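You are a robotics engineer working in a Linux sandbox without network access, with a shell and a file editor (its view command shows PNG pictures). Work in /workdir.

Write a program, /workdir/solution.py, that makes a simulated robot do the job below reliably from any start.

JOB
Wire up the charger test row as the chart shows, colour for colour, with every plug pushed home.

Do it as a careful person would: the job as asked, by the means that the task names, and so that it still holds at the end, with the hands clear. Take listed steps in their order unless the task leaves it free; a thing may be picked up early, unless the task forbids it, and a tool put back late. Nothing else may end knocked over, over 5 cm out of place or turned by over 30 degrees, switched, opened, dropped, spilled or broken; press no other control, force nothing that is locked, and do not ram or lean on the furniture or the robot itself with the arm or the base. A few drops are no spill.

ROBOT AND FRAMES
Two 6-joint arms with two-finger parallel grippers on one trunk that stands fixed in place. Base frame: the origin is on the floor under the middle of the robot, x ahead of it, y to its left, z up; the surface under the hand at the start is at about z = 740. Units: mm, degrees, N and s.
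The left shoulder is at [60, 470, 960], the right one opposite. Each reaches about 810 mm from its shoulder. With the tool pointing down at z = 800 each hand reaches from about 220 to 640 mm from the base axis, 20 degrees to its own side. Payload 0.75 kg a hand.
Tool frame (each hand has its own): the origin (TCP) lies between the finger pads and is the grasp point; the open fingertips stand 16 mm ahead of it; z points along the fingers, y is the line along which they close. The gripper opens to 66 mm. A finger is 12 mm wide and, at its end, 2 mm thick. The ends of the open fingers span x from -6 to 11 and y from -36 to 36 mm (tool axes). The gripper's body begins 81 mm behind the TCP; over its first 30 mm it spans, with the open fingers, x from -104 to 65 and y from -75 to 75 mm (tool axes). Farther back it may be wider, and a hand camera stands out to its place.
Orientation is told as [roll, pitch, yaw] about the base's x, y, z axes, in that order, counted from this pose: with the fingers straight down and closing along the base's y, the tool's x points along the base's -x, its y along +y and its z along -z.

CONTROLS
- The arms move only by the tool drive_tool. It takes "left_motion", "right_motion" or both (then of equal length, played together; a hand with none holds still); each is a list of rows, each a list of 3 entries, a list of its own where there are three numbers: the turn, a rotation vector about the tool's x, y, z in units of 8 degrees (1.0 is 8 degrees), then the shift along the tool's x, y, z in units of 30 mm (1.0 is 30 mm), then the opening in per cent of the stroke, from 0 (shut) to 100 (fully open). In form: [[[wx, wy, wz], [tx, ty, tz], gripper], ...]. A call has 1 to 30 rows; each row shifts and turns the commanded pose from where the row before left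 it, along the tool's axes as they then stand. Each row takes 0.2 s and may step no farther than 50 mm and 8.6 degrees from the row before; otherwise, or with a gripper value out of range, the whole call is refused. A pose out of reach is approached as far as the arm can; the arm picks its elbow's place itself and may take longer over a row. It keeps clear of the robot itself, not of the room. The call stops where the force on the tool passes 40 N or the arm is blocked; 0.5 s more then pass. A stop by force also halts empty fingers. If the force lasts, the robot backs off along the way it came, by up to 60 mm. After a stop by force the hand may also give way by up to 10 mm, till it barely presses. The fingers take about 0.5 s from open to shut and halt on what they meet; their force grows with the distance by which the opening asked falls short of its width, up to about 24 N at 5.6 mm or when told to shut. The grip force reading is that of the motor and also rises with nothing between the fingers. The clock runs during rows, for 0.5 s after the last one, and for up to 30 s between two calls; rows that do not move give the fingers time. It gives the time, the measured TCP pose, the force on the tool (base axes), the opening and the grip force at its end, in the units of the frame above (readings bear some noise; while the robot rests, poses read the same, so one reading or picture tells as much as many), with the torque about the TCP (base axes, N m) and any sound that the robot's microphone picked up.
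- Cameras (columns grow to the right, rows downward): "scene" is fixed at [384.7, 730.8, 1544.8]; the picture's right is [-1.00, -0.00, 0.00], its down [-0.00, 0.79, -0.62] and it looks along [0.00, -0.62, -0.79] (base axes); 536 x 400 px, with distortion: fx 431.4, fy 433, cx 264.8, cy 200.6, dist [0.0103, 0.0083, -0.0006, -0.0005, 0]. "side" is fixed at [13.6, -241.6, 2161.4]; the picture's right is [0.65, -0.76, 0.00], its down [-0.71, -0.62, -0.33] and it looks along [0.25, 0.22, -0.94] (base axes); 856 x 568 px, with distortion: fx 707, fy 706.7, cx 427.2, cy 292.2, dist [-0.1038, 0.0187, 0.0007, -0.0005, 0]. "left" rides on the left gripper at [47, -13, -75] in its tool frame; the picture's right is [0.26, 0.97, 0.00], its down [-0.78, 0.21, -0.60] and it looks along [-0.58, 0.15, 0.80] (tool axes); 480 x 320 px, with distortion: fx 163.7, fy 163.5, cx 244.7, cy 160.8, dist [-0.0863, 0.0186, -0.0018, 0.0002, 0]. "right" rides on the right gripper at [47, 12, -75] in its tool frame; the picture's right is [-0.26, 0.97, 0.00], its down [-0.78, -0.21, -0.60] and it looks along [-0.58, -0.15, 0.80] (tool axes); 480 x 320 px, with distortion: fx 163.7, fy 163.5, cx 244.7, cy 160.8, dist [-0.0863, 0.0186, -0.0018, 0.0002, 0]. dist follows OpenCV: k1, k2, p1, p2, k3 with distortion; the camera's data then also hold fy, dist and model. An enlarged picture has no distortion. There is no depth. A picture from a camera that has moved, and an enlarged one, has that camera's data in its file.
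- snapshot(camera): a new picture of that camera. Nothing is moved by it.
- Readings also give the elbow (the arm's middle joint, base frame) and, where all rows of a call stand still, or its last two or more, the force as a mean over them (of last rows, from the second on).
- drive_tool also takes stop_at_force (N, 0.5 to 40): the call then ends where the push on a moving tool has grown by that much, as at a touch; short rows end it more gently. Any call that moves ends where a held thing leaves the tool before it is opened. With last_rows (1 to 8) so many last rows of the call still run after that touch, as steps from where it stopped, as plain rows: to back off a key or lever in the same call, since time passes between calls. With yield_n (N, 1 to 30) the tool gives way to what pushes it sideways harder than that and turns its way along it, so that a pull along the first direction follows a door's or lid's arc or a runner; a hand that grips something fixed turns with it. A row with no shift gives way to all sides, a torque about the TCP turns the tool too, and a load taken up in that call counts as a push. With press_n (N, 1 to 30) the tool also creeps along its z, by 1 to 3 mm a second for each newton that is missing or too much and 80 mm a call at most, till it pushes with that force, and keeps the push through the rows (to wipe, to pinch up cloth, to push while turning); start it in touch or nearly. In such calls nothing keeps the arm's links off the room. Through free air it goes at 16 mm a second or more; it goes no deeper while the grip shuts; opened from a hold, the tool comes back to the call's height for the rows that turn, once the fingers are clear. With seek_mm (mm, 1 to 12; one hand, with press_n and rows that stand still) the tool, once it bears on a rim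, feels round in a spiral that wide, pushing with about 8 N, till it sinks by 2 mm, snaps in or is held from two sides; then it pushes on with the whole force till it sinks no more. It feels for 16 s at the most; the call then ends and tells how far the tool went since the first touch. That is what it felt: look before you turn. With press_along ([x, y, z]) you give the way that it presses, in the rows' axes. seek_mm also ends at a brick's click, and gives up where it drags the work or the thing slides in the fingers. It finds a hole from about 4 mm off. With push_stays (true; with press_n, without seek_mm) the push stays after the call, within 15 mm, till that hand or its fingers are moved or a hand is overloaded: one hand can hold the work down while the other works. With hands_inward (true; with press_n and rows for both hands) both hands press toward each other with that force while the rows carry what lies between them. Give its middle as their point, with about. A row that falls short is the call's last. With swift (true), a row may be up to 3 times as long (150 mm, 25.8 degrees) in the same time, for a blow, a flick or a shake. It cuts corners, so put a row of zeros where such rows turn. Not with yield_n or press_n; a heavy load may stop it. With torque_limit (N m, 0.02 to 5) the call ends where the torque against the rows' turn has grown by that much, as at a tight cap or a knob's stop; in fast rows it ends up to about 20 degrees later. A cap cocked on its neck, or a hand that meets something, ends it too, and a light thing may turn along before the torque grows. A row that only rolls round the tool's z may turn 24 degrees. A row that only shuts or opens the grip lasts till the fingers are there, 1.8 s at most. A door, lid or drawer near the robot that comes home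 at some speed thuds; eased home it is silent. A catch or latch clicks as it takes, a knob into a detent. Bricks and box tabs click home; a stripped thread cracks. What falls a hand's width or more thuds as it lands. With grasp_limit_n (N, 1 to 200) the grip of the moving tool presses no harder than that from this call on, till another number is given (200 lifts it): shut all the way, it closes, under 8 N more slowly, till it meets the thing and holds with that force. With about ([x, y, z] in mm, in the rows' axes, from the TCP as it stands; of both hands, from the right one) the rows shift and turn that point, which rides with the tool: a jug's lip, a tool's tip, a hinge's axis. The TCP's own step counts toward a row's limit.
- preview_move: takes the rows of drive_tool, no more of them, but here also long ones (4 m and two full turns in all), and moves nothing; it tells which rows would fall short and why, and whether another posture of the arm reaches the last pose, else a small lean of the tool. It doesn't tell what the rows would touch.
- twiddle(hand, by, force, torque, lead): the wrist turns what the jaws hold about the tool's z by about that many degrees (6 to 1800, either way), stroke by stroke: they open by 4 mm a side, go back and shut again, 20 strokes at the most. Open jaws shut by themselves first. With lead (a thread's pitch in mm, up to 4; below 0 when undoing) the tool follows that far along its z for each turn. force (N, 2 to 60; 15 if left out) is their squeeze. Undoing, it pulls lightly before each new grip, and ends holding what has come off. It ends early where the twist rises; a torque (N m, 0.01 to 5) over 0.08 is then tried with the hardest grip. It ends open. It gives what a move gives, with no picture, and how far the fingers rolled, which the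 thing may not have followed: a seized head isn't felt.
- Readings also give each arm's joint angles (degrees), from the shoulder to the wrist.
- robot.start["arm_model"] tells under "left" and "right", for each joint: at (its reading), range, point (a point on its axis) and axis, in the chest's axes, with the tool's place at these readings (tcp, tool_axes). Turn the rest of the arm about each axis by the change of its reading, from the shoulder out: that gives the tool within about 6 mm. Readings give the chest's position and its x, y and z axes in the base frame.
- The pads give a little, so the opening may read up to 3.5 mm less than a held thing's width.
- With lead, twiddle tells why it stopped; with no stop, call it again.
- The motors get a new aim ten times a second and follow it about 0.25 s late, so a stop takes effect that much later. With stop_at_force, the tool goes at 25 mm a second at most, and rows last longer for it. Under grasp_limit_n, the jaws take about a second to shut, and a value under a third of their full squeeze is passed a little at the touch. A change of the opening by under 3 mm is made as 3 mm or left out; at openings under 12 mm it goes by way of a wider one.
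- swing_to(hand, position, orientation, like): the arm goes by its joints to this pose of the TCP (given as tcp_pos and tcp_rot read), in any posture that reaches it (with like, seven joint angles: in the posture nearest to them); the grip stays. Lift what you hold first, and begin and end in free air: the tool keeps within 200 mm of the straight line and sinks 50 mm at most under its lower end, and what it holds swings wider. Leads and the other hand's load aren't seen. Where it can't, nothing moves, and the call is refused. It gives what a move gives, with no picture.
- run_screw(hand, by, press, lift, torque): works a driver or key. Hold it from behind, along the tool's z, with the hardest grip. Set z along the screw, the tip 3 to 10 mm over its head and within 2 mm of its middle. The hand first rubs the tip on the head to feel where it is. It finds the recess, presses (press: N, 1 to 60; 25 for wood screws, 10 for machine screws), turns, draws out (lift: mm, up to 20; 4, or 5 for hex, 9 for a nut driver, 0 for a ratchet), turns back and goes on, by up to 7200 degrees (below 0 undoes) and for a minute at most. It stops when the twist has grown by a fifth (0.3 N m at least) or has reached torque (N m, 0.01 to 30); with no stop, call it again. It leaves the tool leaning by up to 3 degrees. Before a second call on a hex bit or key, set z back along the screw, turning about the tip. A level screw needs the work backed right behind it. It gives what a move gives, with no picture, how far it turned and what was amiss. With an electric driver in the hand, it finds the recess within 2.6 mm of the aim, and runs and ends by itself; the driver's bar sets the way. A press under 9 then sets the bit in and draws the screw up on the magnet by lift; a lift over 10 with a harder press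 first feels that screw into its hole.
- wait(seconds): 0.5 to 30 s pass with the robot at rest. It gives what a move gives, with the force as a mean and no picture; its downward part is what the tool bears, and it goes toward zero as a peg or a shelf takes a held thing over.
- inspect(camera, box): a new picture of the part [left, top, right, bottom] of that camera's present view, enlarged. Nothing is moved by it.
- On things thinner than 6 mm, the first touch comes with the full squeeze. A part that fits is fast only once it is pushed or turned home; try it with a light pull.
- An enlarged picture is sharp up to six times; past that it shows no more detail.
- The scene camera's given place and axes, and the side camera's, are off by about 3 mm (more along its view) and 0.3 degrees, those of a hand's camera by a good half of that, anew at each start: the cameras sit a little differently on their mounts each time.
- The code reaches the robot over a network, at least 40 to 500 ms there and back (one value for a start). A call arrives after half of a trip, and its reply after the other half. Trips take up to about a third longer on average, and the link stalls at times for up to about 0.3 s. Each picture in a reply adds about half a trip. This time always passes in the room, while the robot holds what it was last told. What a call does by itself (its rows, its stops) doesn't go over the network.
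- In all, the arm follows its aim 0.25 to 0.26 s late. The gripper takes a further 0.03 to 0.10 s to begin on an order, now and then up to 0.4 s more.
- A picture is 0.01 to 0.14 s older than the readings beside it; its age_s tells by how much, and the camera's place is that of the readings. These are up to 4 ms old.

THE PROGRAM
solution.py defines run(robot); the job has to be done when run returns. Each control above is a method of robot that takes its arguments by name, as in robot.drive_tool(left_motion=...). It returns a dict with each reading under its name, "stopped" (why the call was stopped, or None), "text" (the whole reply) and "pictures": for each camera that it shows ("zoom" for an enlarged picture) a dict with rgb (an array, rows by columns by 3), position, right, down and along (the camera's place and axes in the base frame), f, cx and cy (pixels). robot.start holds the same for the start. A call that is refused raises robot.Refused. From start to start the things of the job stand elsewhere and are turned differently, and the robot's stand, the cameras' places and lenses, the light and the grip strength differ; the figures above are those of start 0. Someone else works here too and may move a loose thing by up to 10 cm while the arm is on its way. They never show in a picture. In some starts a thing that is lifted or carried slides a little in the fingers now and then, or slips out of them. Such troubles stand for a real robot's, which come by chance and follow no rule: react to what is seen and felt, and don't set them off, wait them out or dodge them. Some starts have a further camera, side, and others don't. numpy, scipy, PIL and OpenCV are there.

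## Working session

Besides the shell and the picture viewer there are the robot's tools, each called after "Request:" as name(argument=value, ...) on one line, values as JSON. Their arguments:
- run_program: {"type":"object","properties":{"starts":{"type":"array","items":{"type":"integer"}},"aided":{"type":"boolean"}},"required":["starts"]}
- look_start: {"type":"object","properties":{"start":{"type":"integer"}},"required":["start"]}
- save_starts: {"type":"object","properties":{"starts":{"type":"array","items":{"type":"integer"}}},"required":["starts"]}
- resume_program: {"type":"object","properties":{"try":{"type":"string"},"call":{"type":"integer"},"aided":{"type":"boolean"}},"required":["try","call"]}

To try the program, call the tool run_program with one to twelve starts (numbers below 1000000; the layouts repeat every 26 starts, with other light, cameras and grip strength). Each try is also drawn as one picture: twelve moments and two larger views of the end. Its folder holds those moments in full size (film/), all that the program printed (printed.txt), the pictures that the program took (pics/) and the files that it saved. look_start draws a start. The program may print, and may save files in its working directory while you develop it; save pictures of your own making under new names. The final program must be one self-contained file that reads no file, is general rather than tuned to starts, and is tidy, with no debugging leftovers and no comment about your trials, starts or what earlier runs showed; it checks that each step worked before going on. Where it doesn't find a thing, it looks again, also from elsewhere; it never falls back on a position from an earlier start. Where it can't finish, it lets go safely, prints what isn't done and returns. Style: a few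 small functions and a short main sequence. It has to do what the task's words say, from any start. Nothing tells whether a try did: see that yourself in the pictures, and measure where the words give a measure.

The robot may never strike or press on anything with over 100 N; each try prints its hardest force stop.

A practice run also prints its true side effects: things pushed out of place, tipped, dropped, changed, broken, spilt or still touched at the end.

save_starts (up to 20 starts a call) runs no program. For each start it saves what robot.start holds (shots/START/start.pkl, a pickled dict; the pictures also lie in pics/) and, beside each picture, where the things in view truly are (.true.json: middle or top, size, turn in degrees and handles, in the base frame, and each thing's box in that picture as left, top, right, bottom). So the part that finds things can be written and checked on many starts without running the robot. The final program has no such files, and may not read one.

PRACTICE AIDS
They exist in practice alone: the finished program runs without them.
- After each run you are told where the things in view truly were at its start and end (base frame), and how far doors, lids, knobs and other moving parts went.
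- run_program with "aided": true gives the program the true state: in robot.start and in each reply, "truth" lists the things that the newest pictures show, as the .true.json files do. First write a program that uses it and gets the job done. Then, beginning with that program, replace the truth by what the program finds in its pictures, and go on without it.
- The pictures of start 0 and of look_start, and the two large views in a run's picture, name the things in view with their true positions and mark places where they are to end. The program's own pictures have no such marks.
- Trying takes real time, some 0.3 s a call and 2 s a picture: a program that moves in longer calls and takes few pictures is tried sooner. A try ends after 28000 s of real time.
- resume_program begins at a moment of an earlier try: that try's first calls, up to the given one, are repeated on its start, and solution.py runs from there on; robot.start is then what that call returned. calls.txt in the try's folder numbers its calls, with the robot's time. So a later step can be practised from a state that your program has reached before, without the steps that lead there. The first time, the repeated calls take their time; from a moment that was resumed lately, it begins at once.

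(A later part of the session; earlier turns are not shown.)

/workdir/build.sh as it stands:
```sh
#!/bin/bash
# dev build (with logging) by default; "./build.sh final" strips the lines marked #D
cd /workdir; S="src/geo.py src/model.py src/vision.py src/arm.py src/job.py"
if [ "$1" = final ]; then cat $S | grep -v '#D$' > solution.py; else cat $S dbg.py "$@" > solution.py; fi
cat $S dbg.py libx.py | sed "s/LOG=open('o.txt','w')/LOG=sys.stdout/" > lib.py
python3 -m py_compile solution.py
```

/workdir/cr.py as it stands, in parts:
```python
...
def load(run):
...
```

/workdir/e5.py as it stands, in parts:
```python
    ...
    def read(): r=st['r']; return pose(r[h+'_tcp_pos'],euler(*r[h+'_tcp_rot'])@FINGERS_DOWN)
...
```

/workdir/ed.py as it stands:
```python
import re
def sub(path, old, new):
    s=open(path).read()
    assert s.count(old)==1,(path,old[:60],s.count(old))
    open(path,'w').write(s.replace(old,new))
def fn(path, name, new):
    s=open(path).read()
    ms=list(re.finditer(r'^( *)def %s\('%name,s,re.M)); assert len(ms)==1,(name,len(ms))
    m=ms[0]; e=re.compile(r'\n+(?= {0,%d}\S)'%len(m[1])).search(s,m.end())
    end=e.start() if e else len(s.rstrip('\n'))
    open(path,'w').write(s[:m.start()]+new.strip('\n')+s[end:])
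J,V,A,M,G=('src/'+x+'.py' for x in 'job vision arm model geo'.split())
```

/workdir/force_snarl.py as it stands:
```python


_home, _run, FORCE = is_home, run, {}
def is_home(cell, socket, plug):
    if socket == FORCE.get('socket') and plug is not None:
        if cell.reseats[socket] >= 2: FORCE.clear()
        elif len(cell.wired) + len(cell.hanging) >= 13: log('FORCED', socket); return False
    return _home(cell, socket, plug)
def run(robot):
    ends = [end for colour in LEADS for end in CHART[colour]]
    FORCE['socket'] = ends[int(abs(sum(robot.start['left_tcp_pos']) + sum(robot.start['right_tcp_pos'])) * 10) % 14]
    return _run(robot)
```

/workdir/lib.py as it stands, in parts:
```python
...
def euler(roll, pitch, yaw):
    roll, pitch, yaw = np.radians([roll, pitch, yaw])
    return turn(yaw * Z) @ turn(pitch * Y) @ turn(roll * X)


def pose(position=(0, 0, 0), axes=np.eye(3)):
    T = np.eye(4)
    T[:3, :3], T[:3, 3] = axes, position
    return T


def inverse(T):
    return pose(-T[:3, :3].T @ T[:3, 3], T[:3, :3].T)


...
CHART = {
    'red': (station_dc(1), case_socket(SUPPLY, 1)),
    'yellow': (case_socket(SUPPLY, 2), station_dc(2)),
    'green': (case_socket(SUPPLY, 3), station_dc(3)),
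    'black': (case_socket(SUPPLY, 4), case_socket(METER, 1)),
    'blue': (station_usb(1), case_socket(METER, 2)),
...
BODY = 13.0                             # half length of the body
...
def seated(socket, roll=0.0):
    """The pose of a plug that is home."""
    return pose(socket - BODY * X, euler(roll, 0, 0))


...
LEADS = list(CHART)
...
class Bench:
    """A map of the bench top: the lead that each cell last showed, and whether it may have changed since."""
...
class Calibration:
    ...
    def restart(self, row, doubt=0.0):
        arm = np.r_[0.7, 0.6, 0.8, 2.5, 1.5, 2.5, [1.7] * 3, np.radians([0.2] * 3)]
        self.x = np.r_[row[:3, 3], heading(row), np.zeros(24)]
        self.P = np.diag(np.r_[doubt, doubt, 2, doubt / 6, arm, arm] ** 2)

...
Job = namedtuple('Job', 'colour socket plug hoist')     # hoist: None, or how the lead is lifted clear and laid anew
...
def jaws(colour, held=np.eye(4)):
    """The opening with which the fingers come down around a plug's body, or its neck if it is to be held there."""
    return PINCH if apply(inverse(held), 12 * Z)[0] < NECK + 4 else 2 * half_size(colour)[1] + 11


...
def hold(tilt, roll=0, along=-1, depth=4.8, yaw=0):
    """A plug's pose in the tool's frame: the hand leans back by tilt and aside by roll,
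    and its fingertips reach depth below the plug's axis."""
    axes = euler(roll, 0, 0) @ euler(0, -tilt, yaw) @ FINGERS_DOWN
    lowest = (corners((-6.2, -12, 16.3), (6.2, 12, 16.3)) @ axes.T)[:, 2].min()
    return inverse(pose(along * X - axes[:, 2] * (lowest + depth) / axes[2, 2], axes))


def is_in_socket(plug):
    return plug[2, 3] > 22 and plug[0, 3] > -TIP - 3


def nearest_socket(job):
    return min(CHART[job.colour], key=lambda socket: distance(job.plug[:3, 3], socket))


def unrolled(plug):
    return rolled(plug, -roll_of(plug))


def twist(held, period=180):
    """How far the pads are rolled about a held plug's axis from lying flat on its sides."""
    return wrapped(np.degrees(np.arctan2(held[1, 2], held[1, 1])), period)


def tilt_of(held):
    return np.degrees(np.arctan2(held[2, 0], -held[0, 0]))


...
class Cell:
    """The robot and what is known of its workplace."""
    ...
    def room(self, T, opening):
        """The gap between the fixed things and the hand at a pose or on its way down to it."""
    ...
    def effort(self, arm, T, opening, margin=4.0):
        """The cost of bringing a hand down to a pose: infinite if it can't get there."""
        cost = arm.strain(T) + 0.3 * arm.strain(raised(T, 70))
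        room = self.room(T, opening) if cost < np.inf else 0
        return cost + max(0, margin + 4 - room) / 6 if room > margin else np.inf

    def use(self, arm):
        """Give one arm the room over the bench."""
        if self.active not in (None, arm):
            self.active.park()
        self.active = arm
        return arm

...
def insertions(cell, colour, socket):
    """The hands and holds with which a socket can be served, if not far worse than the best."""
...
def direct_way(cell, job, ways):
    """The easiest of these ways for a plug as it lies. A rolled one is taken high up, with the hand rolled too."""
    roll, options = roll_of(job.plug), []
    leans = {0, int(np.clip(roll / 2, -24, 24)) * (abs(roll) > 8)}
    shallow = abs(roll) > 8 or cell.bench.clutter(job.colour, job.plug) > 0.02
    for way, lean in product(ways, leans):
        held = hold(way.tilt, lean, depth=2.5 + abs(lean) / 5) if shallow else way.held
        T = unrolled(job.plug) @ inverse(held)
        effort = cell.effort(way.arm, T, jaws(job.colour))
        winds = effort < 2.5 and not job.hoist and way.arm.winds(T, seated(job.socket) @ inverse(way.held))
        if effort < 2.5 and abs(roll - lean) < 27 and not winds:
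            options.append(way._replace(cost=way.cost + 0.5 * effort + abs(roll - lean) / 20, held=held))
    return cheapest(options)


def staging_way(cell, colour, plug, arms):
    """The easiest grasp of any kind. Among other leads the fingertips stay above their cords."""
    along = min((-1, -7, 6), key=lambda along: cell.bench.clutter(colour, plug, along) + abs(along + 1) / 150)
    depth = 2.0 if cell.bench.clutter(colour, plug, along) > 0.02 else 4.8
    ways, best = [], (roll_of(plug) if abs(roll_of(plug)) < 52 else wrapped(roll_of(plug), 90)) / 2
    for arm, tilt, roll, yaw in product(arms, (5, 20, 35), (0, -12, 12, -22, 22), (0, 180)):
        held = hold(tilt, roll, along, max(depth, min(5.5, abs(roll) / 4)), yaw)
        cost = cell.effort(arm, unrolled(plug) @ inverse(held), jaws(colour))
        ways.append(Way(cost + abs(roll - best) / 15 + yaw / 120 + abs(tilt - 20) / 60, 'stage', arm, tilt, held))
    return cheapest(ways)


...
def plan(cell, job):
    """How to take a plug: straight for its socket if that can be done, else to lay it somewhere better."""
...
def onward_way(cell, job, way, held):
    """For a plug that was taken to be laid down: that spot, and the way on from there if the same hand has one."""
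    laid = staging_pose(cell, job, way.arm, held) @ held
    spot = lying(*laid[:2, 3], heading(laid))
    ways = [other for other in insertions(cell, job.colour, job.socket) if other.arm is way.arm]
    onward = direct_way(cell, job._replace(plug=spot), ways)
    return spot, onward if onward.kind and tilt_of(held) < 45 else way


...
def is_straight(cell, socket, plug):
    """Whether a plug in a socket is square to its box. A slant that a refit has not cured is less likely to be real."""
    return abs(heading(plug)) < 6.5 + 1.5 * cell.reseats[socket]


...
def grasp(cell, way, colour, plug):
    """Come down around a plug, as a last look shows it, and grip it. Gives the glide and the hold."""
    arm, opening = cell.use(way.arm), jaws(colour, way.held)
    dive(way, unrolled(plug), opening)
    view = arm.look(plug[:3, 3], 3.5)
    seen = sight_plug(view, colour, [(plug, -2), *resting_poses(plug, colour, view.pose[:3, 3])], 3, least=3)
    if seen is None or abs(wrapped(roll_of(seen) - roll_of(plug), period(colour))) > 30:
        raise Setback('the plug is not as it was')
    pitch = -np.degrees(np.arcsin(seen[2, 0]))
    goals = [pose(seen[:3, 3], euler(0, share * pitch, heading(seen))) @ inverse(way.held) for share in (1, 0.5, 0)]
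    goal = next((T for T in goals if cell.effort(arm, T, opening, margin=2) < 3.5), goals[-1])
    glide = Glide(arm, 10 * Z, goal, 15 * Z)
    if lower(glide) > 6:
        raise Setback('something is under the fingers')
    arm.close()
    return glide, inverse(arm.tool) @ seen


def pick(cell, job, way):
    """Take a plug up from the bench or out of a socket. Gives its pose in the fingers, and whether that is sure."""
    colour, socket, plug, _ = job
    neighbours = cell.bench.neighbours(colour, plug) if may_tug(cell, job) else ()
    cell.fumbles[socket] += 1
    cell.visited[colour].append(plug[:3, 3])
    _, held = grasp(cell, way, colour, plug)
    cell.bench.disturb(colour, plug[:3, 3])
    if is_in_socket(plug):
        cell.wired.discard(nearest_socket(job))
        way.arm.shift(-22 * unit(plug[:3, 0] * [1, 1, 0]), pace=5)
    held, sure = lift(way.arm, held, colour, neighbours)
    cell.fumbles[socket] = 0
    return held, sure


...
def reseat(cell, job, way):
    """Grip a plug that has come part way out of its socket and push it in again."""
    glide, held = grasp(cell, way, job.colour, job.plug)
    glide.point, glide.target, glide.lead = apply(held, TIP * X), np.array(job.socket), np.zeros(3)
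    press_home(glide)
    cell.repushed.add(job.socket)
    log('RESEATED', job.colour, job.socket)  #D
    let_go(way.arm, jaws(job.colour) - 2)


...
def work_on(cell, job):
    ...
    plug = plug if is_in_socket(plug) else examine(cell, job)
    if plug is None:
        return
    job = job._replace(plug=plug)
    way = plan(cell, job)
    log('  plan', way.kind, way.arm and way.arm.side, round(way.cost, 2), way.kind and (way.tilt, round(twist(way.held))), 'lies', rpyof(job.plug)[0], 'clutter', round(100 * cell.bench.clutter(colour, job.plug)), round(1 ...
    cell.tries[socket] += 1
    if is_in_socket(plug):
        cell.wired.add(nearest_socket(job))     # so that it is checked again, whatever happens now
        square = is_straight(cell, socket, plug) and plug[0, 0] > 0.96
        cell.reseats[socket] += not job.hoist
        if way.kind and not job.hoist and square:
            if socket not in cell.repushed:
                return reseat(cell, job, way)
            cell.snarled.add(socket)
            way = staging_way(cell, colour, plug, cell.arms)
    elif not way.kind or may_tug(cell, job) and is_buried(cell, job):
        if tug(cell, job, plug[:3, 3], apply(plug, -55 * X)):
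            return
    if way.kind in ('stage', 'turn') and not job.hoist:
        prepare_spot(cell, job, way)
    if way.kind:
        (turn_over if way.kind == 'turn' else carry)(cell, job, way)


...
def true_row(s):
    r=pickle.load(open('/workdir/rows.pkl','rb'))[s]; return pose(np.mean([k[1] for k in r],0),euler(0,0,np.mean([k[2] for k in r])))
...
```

View /tmp/m.png

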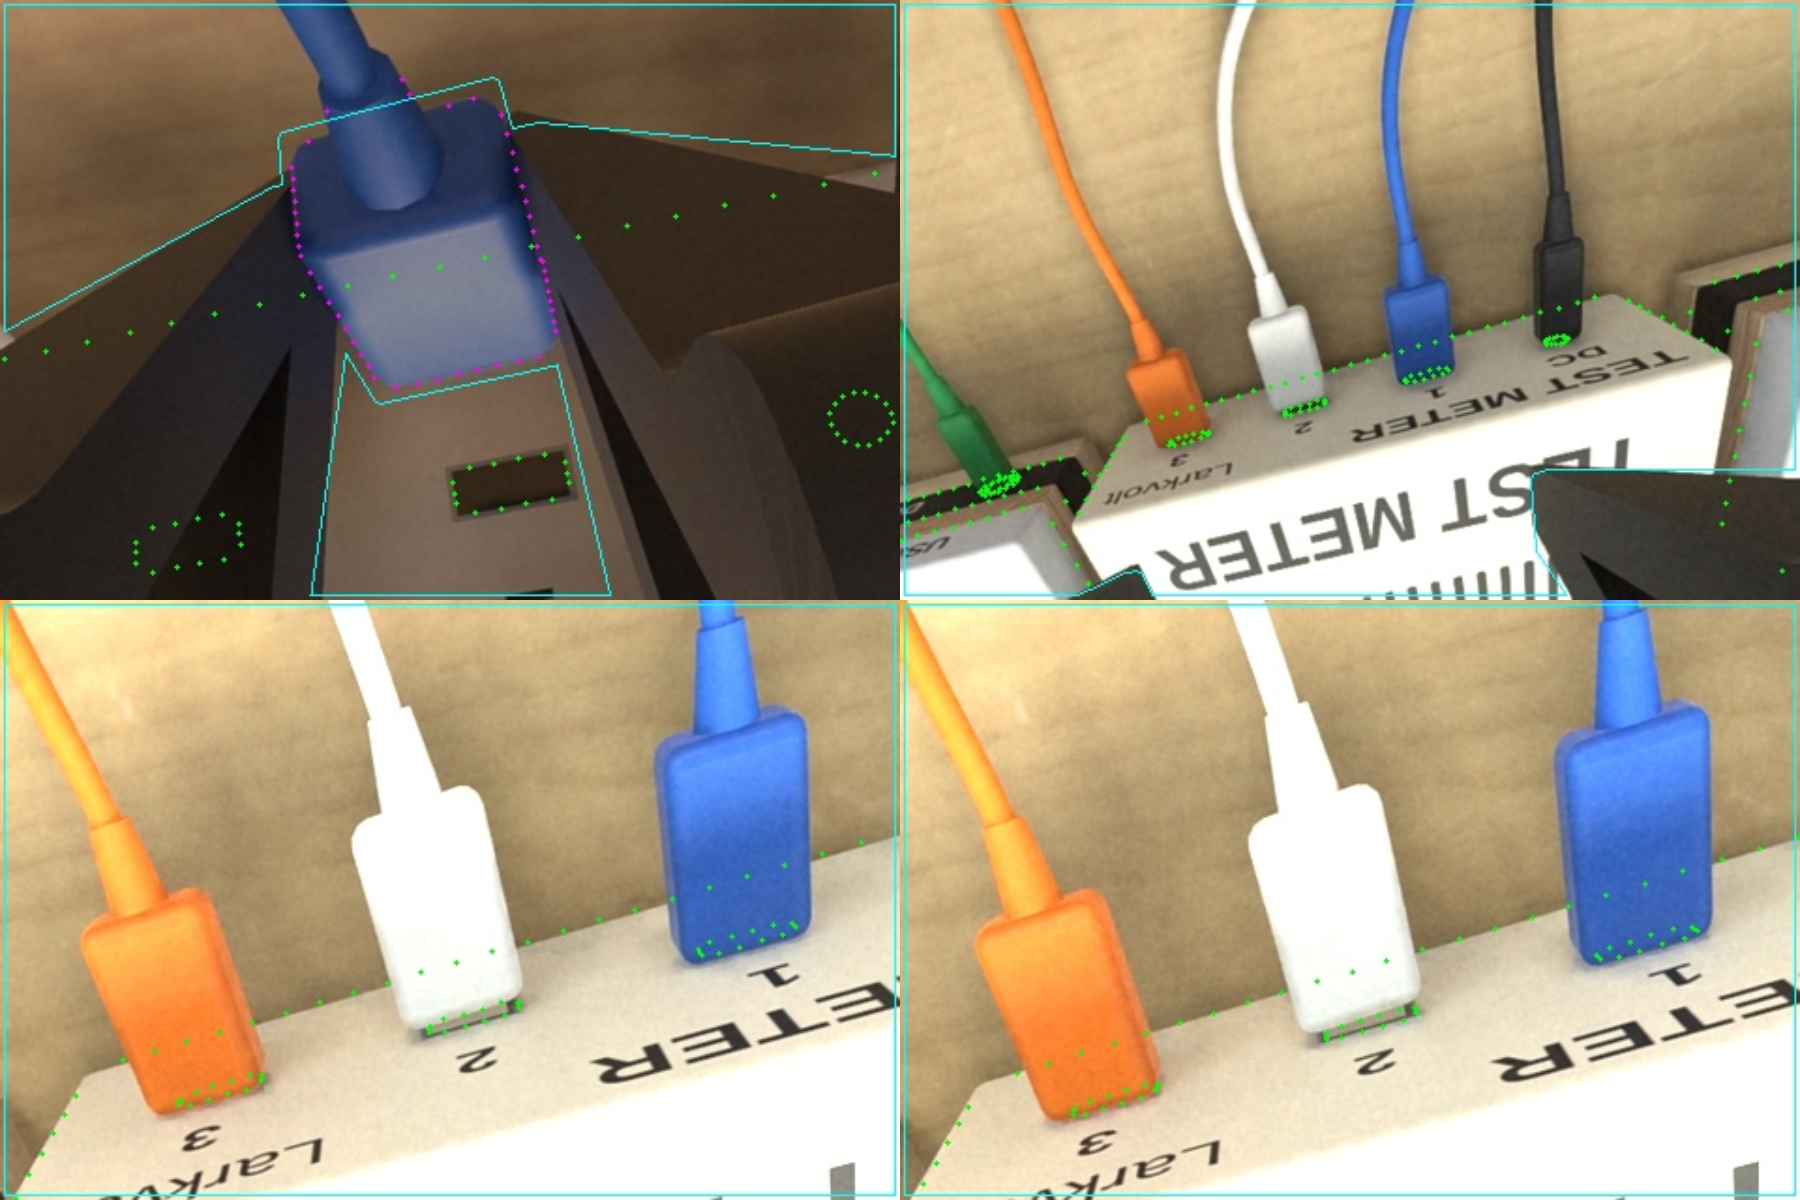

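```bash
cd /workdir && cat libx.py | head -40; ls shots | head -3; grep -n "def hand_points" -A22 src/model.py; grep -n "def fingers" -A16 src/model.py; grep -n "def gap_to" -A6 src/*.py
```

```text
def undist(p):
    K=np.array([[p['f'],0,p['cx']],[0,p.get('fy',p['f']),p['cy']],[0,0,1]]); K2=K.copy(); K2[1,1]=p['f']
    q=dict(p); q['rgb']=cv2.undistort(p['rgb'],K,np.array(p['dist'],float),None,K2); return q
import json
def true_row(s):
    r=pickle.load(open('/workdir/rows.pkl','rb'))[s]; return pose(np.mean([k[1] for k in r],0),euler(0,0,np.mean([k[2] for k in r])))
def true_plugs(s):
    seen={}
    for c in ('side','scene','left','right'):
        T=json.load(open(f'/workdir/shots/{s}/pics/000_{c}.true.json')); T=T['things'] if isinstance(T,dict) else T
        for t in T:
            if t['name'].endswith('plug'): seen[(t['name'],tuple(t['centre']))]=t
    return list(seen.values())
def load_views(run):
    R=pickle.load(open(f'{run}/rec.pkl','rb')); out=[]
    import glob
    names=sorted(glob.glob(run+'/pics/*_zoom.png'),key=lambda f:int(f.split('/')[-1].split('_')[0]))
    calls=[int(l.split()[0]) for l in open(run+'/calls.txt') if l.strip().endswith('inspect')]
    for v in R['views']:
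        f=names[calls.index(v['n'])]
        p=json.load(open(f[:-3]+'json')); p['rgb']=cv2.imread(f)[:,:,::-1]
        V=View(p,v['gains'],False); V.pose=v['pose']; V.rec=v
        for part in fingers(v['opening']): V.hide(apply(inverse(v['camera']),part),V.f/160)
        out.append(V)
    return out
def some_views(run,kinds,upto=None,last=None):
    R=pickle.load(open(f'{run}/rec.pkl','rb')); import glob
    names=sorted(glob.glob(run+'/pics/*_zoom.png'),key=lambda f:int(f.split('/')[-1].split('_')[0]))
    calls=[int(l.split()[0]) for l in open(run+'/calls.txt') if l.strip().endswith('inspect')]
    vs=[v for v in R['views'] if v['tag'][0] in kinds and (upto is None or v['n']<=upto)]
    for v in vs[-(last or len(vs)):]:
        if v['tag'][0] not in kinds or v['n'] not in calls or calls.index(v['n'])>=len(names): continue
        f=names[calls.index(v['n'])]
        p=json.load(open(f[:-3]+'json')); p['rgb']=cv2.imread(f)[:,:,::-1]
        V=View(p,v['gains'],False); V.pose=v['pose']; V.rec=v; V.run=run
        for part in fingers(v['opening']): V.hide(apply(inverse(v['camera']),part),V.f/160)
        yield V
0
1
10
88:def hand_points(opening):
89-    return np.array([a + t * (b - a) for part in fingers(opening) + HOUSING
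90-                     for a, b in combinations(part, 2) for t in np.linspace(0, 1, 5)])
91-
92-
93-def row_edges():
94-    """Points on the row's sharp edges. Each has a tangent, a direction across it, the normal
95-    of its face, the step in log colour across it, a side that must be unseen, and a weight."""
96-    edges, none = [], np.zeros(3)
97-
98-    def step(a, b):
99-        return np.log(TONES[b] / TONES[a])
100-
101-    def line(a, b, across, normal, change, gap, unseen=none, weight=1.0):
102-        a, b = np.array(a, float), np.array(b, float)
103-        count = max(2, int(np.linalg.norm(b - a) / gap))
104-        for t in (np.arange(count) + 0.5) / count:
105-            edges.append((a + t * (b - a), unit(b - a), across, normal, change, unseen, weight))
106-
107-    def ring(middle, radius, change, count):
108-        for angle in np.arange(count) * 2 * np.pi / count:
109-            out = np.cos(angle) * Y + np.sin(angle) * Z
110-            edges.append((middle + radius * out, np.cross(X, out), out, -X, change, none, 1.0))
83:def fingers(opening):
84-    return [(part + opening / 2 * Y) * [1, s, 1] for part in FINGER for s in (1, -1)]
85-
86-
87-@lru_cache
88-def hand_points(opening):
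89-    return np.array([a + t * (b - a) for part in fingers(opening) + HOUSING
90-                     for a, b in combinations(part, 2) for t in np.linspace(0, 1, 5)])
91-
92-
93-def row_edges():
94-    """Points on the row's sharp edges. Each has a tangent, a direction across it, the normal
95-    of its face, the step in log colour across it, a side that must be unseen, and a weight."""
96-    edges, none = [], np.zeros(3)
97-
98-    def step(a, b):
99-        return np.log(TONES[b] / TONES[a])
src/geo.py:106:def gap_to(points, low, high):
src/geo.py-107-    """How far the nearest of the points is outside a box."""
src/geo.py-108-    return np.maximum(low - points, points - high).max(1).min(initial=np.inf)
src/geo.py-109-
src/geo.py-110-
src/geo.py-111-class Chain:
src/geo.py-112-    """Kinematics of one arm, with angles in degrees."""
```

```bash
cd /workdir && grep -B1 "plan None" runs/03[4-9]*/o.txt runs/040*/o.txt -h | grep JOB | cut -c1-110
```

```text
JOB white (0.0, -179.5, 33.9) [ -12.9 -180.2   34.1] [-0.7  0.7 -1.1] None try 2 t 3970.8 call 2593
JOB white (0.0, -179.5, 33.9) [ -12.9 -179.9   34.2] [-0.2  0.6 -1.2] None try 3 t 3991.0 call 2606
JOB blue (0.0, -139.5, 33.9) [ -12.9 -140.    32.8] [-1.8  0.8 -0.9] None try 2 t 2650.3 call 1720
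JOB blue (0.0, -139.5, 33.9) [ -12.9 -139.9   32.4] [-0.3  0.2 -1. ] None try 3 t 2742.7 call 1783
JOB white (0.0, -179.5, 33.9) [ -13.  -180.8   34.3] [-1.2  0.7  0.6] None try 1 t 2699.5 call 1564
JOB white (0.0, -179.5, 33.9) [ -13.  -180.8   34.3] [-0.7  0.8  0.5] None try 2 t 2725.2 call 1577
JOB white (0.0, -179.5, 33.9) [ -14.6 -180.9   32.6] [ 0.  -3.3  1.6] None try 2 t 2783.2 call 1896
JOB white (0.0, -179.5, 33.9) [ -14.8 -180.8   32.6] [ 0.8 -3.   1.7] None try 3 t 2803.3 call 1909
JOB white (0.0, -179.5, 33.9) [ -14.8 -180.8   32.7] [-0.7 -3.3  1.5] None try 4 t 2823.2 call 1922
```

```bash
cd /workdir && sed -n 40,86p src/model.py; cat > t1.py <<'E'
from lib import *
import pickle
class R: start=pickle.load(open('shots/2/start.pkl','rb'))
cell=Cell(R); cell.calibration.restart(true_row(2))
cell.wired={e for c in LEADS for e in CHART[c]}
for colour in LEADS:
  for socket in CHART[colour]:
    cell.wired.discard(socket)
    print(colour,socket[1],end=': ')
    for op in (jaws(colour),jaws(colour)-4,jaws(colour)-7):
      print('|',end='')
      for depth in (4.8,2.5):
        print(' ',[round(cell.room(seated(socket)@inverse(hold(t,depth=depth)),op),1) for t in (20,30)],end='')
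    print()
    cell.wired.add(socket)
E
python3 t1.py | sed 's/np.float64//g'
```

```text
USB = ('blue', 'white', 'orange')
LONG = ('green', 'blue')

# A plug's frame: the origin in the middle of its body, x toward the tip.
BODY = 13.0                             # half length of the body
TIP, NECK = 23.0, -21.5                 # where it ends, and where it can be held behind the body
CORD = 2.2                              # a cord's radius


def half_size(colour):
    return np.array([BODY, 9.0 if colour in USB else 6.0, 6.0])


def period(colour):
    """The roll after which a plug looks the same."""
    return 180 if colour in USB else 90


def lead_length(colour):
    return distance(*CHART[colour]) + 195


def seated(socket, roll=0.0):
    """The pose of a plug that is home."""
    return pose(socket - BODY * X, euler(roll, 0, 0))


TONES = {name: np.array(rgb, float) for name, rgb in {
    'wood': (190, 165, 120), 'shade': (112, 96, 68), 'grain': (165, 125, 95), 'hole': (60, 50, 40),
    'grey': (125, 135, 150), 'cream': (200, 195, 180),
    'red': (190, 66, 60), 'yellow': (216, 188, 52), 'green': (62, 142, 78), 'black': (48, 47, 46),
    'blue': (58, 98, 178), 'white': (215, 215, 213), 'orange': (228, 124, 55)}.items()}
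LEADS = list(CHART)

# The hand in tool axes, as convex parts. A finger's y counts outward from its pad.
FINGER = [np.array([(s * x, y, z) for s in (1, -1) for x, y, z in part], float) for part in (
    [(6.2, 0.8, 16.3), (6.2, 2.8, 16.3), (6, 2.5, -48), (12.5, 22, -14), (12, 20, -48)],
    [(12.5, 10, -20), (12.5, 20, -14), (12.5, 29, -15), (12.5, 36, -21), (12.5, 37, -32), (12.5, 5, -48)],
    [(12, 5, -40), (12, 36, -34), (14, 6, -68), (14, 40, -68)])]
HOUSING = [corners(low, high) for low, high in (
    ((-28, -75, -111), (28, 75, -81)), ((-104, -30, -130), (65, 30, -81)), ((20, -30, -90), (60, 30, -68)))]


def fingers(opening):
    return [(part + opening / 2 * Y) * [1, s, 1] for part in FINGER for s in (1, -1)]


red 346.0: |  [(-3.5), (-3.5)]  [(-3.2), (-3.0)]|  [(-1.5), (-1.5)]  [(-1.5), (-1.5)]|  [(0.0), (0.0)]  [(0.0), (0.0)]
red 219.5: |  [(7.1), (5.5)]  [(7.1), (7.1)]|  [(7.2), (5.5)]  [(8.0), (7.8)]|  [(7.2), (5.8)]  [(8.0), (7.8)]
yellow 179.5: |  [(7.1), (5.5)]  [(7.1), (7.1)]|  [(7.2), (5.5)]  [(8.0), (7.8)]|  [(7.2), (5.8)]  [(8.0), (7.8)]
yellow 27.0: |  [(-3.5), (-3.5)]  [(-3.2), (-3.0)]|  [(-1.5), (-1.5)]  [(-1.5), (-1.5)]|  [(0.0), (0.0)]  [(0.0), (0.0)]
green 139.5: |  [(7.1), (5.5)]  [(7.1), (7.1)]|  [(7.2), (5.5)]  [(8.0), (7.8)]|  [(7.2), (5.8)]  [(8.0), (7.8)]
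green -292.0: |  [(-3.5), (-3.5)]  [(-3.2), (-3.0)]|  [(-1.5), (-1.5)]  [(-1.5), (-1.5)]|  [(0.0), (0.0)]  [(0.0), (0.0)]
black 99.5: |  [(7.1), (5.5)]  [(7.1), (7.1)]|  [(7.2), (5.5)]  [(8.0), (7.8)]|  [(7.2), (5.8)]  [(8.0), (7.8)]
black -99.5: |  [(7.1), (5.5)]  [(7.1), (7.1)]|  [(7.2), (5.5)]  [(8.0), (7.8)]|  [(7.2), (5.8)]  [(8.0), (7.8)]
blue 292.0: |  [(7.2), (7.6)]  [(8.0), (9.0)]|  [(7.2), (7.6)]  [(8.0), (9.0)]|  [(7.2), (7.6)]  [(8.0), (9.0)]
blue -139.5: |  [(4.1), (4.1)]  [(4.1), (4.1)]|  [(6.1), (5.5)]  [(6.1), (6.1)]|  [(7.2), (5.5)]  [(7.6), (7.6)]
white -27.0: |  [(7.2), (7.6)]  [(8.0), (9.0)]|  [(7.2), (7.6)]  [(8.0), (9.0)]|  [(7.2), (7.6)]  [(8.0), (9.0)]
white -179.5: |  [(4.1), (4.1)]  [(4.1), (4.1)]|  [(6.1), (5.5)]  [(6.1), (6.1)]|  [(7.2), (5.5)]  [(7.6), (7.6)]
orange -219.5: |  [(4.1), (4.1)]  [(4.1), (4.1)]|  [(6.1), (5.5)]  [(6.1), (6.1)]|  [(7.2), (5.5)]  [(7.6), (7.6)]
orange -346.0: |  [(7.2), (7.6)]  [(8.0), (9.0)]|  [(7.2), (7.6)]  [(8.0), (9.0)]|  [(7.2), (7.6)]  [(8.0), (9.0)]
```

```bash
cd /workdir && cat > e.py <<'E'
from ed import *
sub(J,'''    def use(self, arm):''','''    def approach(self, arm, colour, plug, held):
        """The cost of coming down around a plug. In the row all places are known well, so less room will do."""
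        T = unrolled(plug) @ inverse(held)
        return self.effort(arm, T, jaws(colour) - 2, 0.5) if is_in_socket(plug) else self.effort(arm, T, jaws(colour))

    def use(self, arm):''')
sub(J,'''        effort = cell.effort(way.arm, T, jaws(job.colour))
''','''        effort = cell.approach(way.arm, job.colour, job.plug, held)
''')
sub(J,'''        cost = cell.effort(arm, unrolled(plug) @ inverse(held), jaws(colour))
''','''        cost = cell.approach(arm, colour, plug, held)
''')
sub(J,'''    arm, opening = cell.use(way.arm), jaws(colour, way.held)
''','''    arm, opening = cell.use(way.arm), jaws(colour, way.held) - 2 * is_in_socket(plug)
''')
sub(J,'''    ways = [other for other in insertions(cell, job.colour, job.socket) if other.arm is way.arm]
''','''    ways = [other._replace(cost=other.cost + abs(other.tilt - tilt_of(held)) / 15)
            for other in insertions(cell, job.colour, job.socket) if other.arm is way.arm]
''')
sub(J,'''        cell.wired.discard(nearest_socket(job))
''','''        cell.wired.discard(nearest_socket(job))
        cell.refits[socket] += not job.hoist
''')
sub(J,'''    cell.repushed.add(job.socket)
''','''    cell.repushed.add(job.socket)
    cell.refits[job.socket] += 1
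''')
sub(J,'''        cell.wired.add(nearest_socket(job))     # so that it is checked again, whatever happens now
        square = is_straight(cell, socket, plug) and plug[0, 0] > 0.96
        cell.reseats[socket] += not job.hoist
        if way.kind and not job.hoist and square:
            if socket not in cell.repushed:
                return reseat(cell, job, way)
            cell.snarled.add(socket)
            way = staging_way(cell, colour, plug, cell.arms)
''','''        pushable = way.kind and not job.hoist and is_straight(cell, socket, plug) and plug[0, 0] > 0.96
        if pushable and socket in cell.repushed:
            cell.snarled.add(socket)
            pushable, way = False, staging_way(cell, colour, plug, cell.arms)
        cell.wired.add(nearest_socket(job))     # so that it is checked again, whatever happens now
        if pushable:
            return reseat(cell, job, way)
''')
s=open(J).read().replace('reseats','refits')
s=s.replace('''        self.tugs, self.refits = Counter(), Counter()
''','''        self.tugs = Counter()       # by socket
        self.refits = Counter()     # how often a plug was pushed again or taken out, by socket
''')
open(J,'w').write(s)
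E
python3 e.py; sed -i 's/reseats/refits/' force_snarl.py; grep -n "refits" src/job.py; ./build.sh; cat > t1.py <<'E'
from lib import *
import pickle
for s in (2,5,17):
  class R: start=pickle.load(open(f'shots/{s}/start.pkl','rb'))
  cell=Cell(R); cell.calibration.restart(true_row(s)); cell.bench=Bench(cell.row)
  cell.wired={e for c in LEADS for e in CHART[c]}
  for colour in LEADS:
    for socket in CHART[colour]:
      cell.wired.discard(socket)
      out=[]
      for dy,dz,pitch,yaw,o in ((0,0,0,0,0),(-1.4,-1.2,-3,2,2),(1.4,-1.2,-3,-2,2),(0,0,-15,14,6),(0,0,-15,-14,6),(0,0,0,28,6),(0,0,0,-28,6)):
        plug=pose(np.array(socket)+[0,dy,dz],euler(0,pitch,yaw))@pose(-(BODY+o)*X)
        w=plan(cell,Job(colour,socket,plug,None)); w2=staging_way(cell,colour,plug,cell.arms)
        out.append('NONE    ' if not w.kind else f'{w.kind[0]}{w.tilt:2d},{round(twist(w.held)):3d}'+(' ' if w2.kind else '!'))
      print(s,f'{colour:7s}{socket[1]:7.1f}',*out)
      cell.wired.add(socket)
E
python3 t1.py
```

```text
85:        self.refits = Counter()     # how often a plug was pushed again or taken out, by socket
679:    return abs(heading(plug)) < 6.5 + 1.5 * cell.refits[socket]
684:    least = -0.9 - 0.4 * min(cell.refits[socket], 3)
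798:        cell.refits[socket] += not job.hoist
971:    cell.refits[job.socket] += 1
2 red      346.0 s 5,-12  s 5,-12  s 5,-12  s 5,-22  s 5,  0  NONE     i20,  0 
2 red      219.5 i25,  0  i25,  0  i25,  0  s 5,  0  i25,  0  s20,-12  s20, 12 
2 yellow   179.5 i30,  0  i30,  0  i30,  0  s 5,  0  s 5,  0  s20,-12  s20, 12 
2 yellow    27.0 s20,-12  s20,-12  s20,-12  s20,-22  i30,  0  NONE     i30,  0 
2 green    139.5 i30,  0  i30,  0  i30,  0  s 5,  0  s 5,  0  s20,-12  s20, 12 
2 green   -292.0 s20,-12  s20,-12  s20,-12  s20,-22  i30,  0  NONE     i35,  0 
2 black     99.5 i30,  0  i30,  0  i30,  0  i30,  0  s 5,  0  i35,  0  s20, 12 
2 black    -99.5 i30,  0  i30,  0  i30,  0  s 5,  0  i30,  0  s20,-12  s20, 12 
2 blue     292.0 i25,  0  i25,  0  i20,  0  i25,  0  s 5,  0  i25,  0  i25,  0 
2 blue    -139.5 i30,  0  i30,  0  i30,  0  s 5,-12  s 5, 12  s20,-22  s20, 22 
2 white    -27.0 i30,  0  i30,  0  i30,  0  i30,  0  i30,  0  i30,  0  i30,  0 
2 white   -179.5 i30,  0  i30,  0  i30,  0  s 5,-12  s 5, 12  s20,-22  s35, 22 
2 orange  -219.5 i30,  0  i30,  0  i30,  0  i30,  0  s 5, 12  s20,-12  s35, 22 
2 orange  -346.0 i20,  0  i20,  0  i20,  0  s 5,-12  i20,  0  i20,  0  i20,  0 
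5 red      346.0 s20,-12  s 5,-12  s20,-12  s 5,-22  i20,  0  NONE     i30,  0 
5 red      219.5 i20,  0  i20,  0  i20,  0  s 5,  0  s 5,  0  s20,-12  s20, 12 
5 yellow   179.5 i25,  0  i25,  0  i20,  0  s 5,  0  s 5,  0  s20,-12  s20, 12 
5 yellow    27.0 s20,-12  s20,-12  s20,-12  s35,-22  i20,  0  NONE     i30,  0 
5 green    139.5 i25,  0  i25,  0  i25,  0  s 5,  0  s 5,  0  s20,-12  s20, 12 
5 green   -292.0 s20,-12  s20,-12  s20,-12  s20,-22  i30,  0  NONE     i35,  0 
5 black     99.5 i30,  0  i30,  0  i30,  0  i30,  0  s 5,  0  i35,  0  s20, 12 
5 black    -99.5 i35,  0  i35,  0  i35,  0  s 5,  0  i35,  0  s35,-12  s20, 22 
5 blue     292.0 i25,  0  i20,  0  i20,  0  i25,  0  s 5,  0  i25,  0  i25,  0 
5 blue    -139.5 i30,  0  i30,  0  i30,  0  s 5,-12  s 5, 12  s20,-22  s20, 22 
5 white    -27.0 i30,  0  i30,  0  i30,  0  i30,  0  i30,  0  i39,  0  i30,  0 
5 white   -179.5 i30,  0  i30,  0  i30,  0  s 5,-12  s 5, 12  s20,-22  s20, 22 
5 orange  -219.5 i30,  0  i30,  0  i30,  0  i30,  0  s 5, 12  i35,  0  s20, 22 
5 orange  -346.0 i30,  0  i30,  0  i30,  0  i30,  0  i30,  0  i20,  0  i30,  0 
17 red      346.0 s20,-12  s 5,-12  s 5,-12  s 5,-22  s 5,  0  NONE     i20,  0 
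17 red      219.5 i30,  0  i30,  0  i30,  0  s 5,  0  i35,  0  s20,-12  s20, 12 
17 yellow   179.5 i30,  0  i30,  0  i30,  0  s 5,  0  s 5,  0  s20,-12  s20, 12 
17 yellow    27.0 s35,-22  s35,-22  s35,-12  s20,-22  i30,  0  NONE     i35,  0 
17 green    139.5 i30,  0  i30,  0  i30,  0  s20,-12  s 5,  0  s20,-12  s20, 12 
17 green   -292.0 s20,-12  s20,-12  s20,-12  s20,-22  i30,  0  NONE     i35,  0 
17 black     99.5 i35,  0  i35,  0  i30,  0  i30,  0  s20, 12  i35,  0  s35, 12 
17 black    -99.5 i30,  0  i30,  0  i30,  0  s 5,  0  i30,  0  s20,-12  s20, 12 
17 blue     292.0 i30,  0  i30,  0  i30,  0  i30,  0  i20,  0  i30,  0  i25,  0 
17 blue    -139.5 i30,  0  i30,  0  i30,  0  s 5,-12  s 5, 12  s20,-22  s35, 22 
17 white    -27.0 i30,  0  i30,  0  i30,  0  i30,  0  i30,  0  i30,  0  i30,  0 
17 white   -179.5 i30,  0  i30,  0  i30,  0  s 5,-12  s 5, 12  s20,-22  s35, 22 
17 orange  -219.5 i20,  0  i20,  0  i20,  0  i20,  0  s 5, 12  s20,-12  s35, 22 
17 orange  -346.0 i20,  0  i20,  0  i20,  0  s 5,  0  i20,  0  i20,  0  i20,  0 
```

```bash
cd /workdir && cat > e.py <<'E'
from ed import *
sub(J,'''        """The cost of coming down around a plug. In the row all places are known well, so less room will do."""
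        T = unrolled(plug) @ inverse(held)
        return self.effort(arm, T, jaws(colour) - 2, 0.5) if is_in_socket(plug) else self.effort(arm, T, jaws(colour))
''','''        """The cost of coming down around a plug. In the row all places are known well, so less room will do."""
        T, in_row = unrolled(plug) @ inverse(held), is_in_socket(plug)
        roomy = self.effort(arm, T, jaws(colour) - 2 * in_row)
        return 1 + self.effort(arm, T, jaws(colour) - 2, margin=0.5) if in_row and roomy == np.inf else roomy
''')
E
python3 e.py; ./build.sh; python3 t1.py | head -14; for d in runs/040*; do echo $d; sed -n '/FORCED/,$p' $d/o.txt | grep -E "^JOB|^HOME|^RESEAT|^LOST|SETBACK" | awk '{k=$1; if(k=="JOB"){printf "| %s %s%s", $2,$4, ($0~/HOIST/?"H":"")} else printf " %s", k}' | cut -c1-420; echo; done
```

```text
2 red      346.0 s20,-22  s 5,-12  s 5,-12  s 5,-22  s 5,-12  NONE     i20,  0 
2 red      219.5 i25,  0  i20,  0  i25,  0  s 5,  0  s 5,  0  s20,-12  s20, 22 
2 yellow   179.5 i30,  0  i20,  0  i20,  0  s 5,  0  s 5,  0  s20,-12  s20, 22 
2 yellow    27.0 s20,-12  s20,-22  s20,-12  s 5,-22  i30,  0  NONE     i35,  0 
2 green    139.5 i30,  0  i20,  0  i20,  0  s 5,  0  s 5,  0  s20,-22  s20, 22 
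2 green   -292.0 s20,-12  s20,-22  s20,-12  s 5,-22  i30,  0  NONE     i35,  0 
2 black     99.5 i30,  0  i30,  0  i20,  0  i30,  0  s 5,  0  i35,  0  s20, 22 
2 black    -99.5 i30,  0  i20,  0  i30,  0  s 5,  0  i35,  0  s20,-22  s35, 22 
2 blue     292.0 i25,  0  i25,  0  i20,  0  i25,  0  s 5,  0  i25,  0  i25,  0 
2 blue    -139.5 i30,  0  i30,  0  i30,  0  s 5,-12  s 5, 12  s20,-22  s20, 22 
2 white    -27.0 i30,  0  i30,  0  i30,  0  i30,  0  i30,  0  i30,  0  i30,  0 
2 white   -179.5 i30,  0  i30,  0  i30,  0  s 5,-12  s 5, 12  s20,-22  s35, 22 
2 orange  -219.5 i30,  0  i20,  0  i30,  0  i30,  0  s 5, 12  s35,-22  s35, 22 
2 orange  -346.0 i20,  0  i20,  0  i20,  0  s 5,-12  i20,  0  i20,  0  i20,  0 
runs/040_start100
 LOST| black 99.5, RESEATED| yellow 179.5, RESEATED| yellow 27.0, RESEATED| black -99.5, RESEATED LOST| black 99.5,

runs/040_start101
 LOST| orange -219.5, RESEATED LOST| orange -219.5,| orange -219.5,H HOME| orange -346.0,| orange -346.0,| orange -346.0,| orange -346.0, HOME

runs/040_start102
 LOST LOST| yellow 27.0, RESEATED| white -179.5, LOST| white -179.5,

runs/040_start103
 LOST| white -27.0, RESEATED LOST| white -27.0,| white -27.0,H HOME| white -179.5, HOME

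runs/040_start104
 LOST| yellow 27.0, RESEATED LOST| yellow 27.0,

runs/040_start105
 LOST| black 99.5, RESEATED SETBACK LOST| black 99.5, HOME LOST| black 99.5, RESEATED

runs/040_start106
 LOST LOST| yellow 179.5, RESEATED| yellow 27.0, RESEATED| blue -139.5, SETBACK| blue -139.5,| blue -139.5, HOME LOST LOST| yellow 27.0,| white -179.5, LOST| white -179.5, LOST| white -179.5,

runs/040_start107
 LOST| green 139.5, RESEATED LOST| green 139.5,

runs/040_start108
 LOST LOST| black 99.5, RESEATED| black -99.5, RESEATED LOST| black -99.5,

runs/040_start109
 LOST| red 346.0, RESEATED LOST| red 346.0,

runs/040_start110
 LOST| green -292.0, RESEATED LOST| green -292.0,

runs/040_start95
 LOST| white -27.0, RESEATED LOST| white -27.0, HOME
```

```bash
cd /workdir && python3 - <<'E'
s=open('force_snarl.py').read()
s=s.replace("ends = [end for colour in LEADS for end in CHART[colour]]","ends = [end for colour in LEADS for end in CHART[colour] if end[1] in (-139.5, -179.5, -219.5, 346, 27, -292, 139.5)]").replace("% 14]","% 7]")
open('force_snarl.py','w').write(s)
E
./build.sh force_snarl.py force_onward.py; tail -20 solution.py
```

```text
    NPIC[0]+=1; log(f'    [f{NPIC[0]:03d}]')
    cv2.imwrite(f'f{NPIC[0]:03d}.jpg', cell.arms[0].robot.snapshot(camera='scene')['pictures']['scene']['rgb'][:, :, ::-1])


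_home, _run, FORCE = is_home, run, {}
def is_home(cell, socket, plug):
    if socket == FORCE.get('socket') and plug is not None:
        if cell.refits[socket] >= 2: FORCE.clear()
        elif len(cell.wired) + len(cell.hanging) >= 13: log('FORCED', socket); return False
    return _home(cell, socket, plug)
def run(robot):
    ends = [end for colour in LEADS for end in CHART[colour] if end[1] in (-139.5, -179.5, -219.5, 346, 27, -292, 139.5)]
    FORCE['socket'] = ends[int(abs(sum(robot.start['left_tcp_pos']) + sum(robot.start['right_tcp_pos'])) * 10) % 7]
    return _run(robot)

_init = Cell.__init__
def _init2(self, robot):
    _init(self, robot)
    for colour in USB: self.turns[colour] = 1
Cell.__init__ = _init2
```

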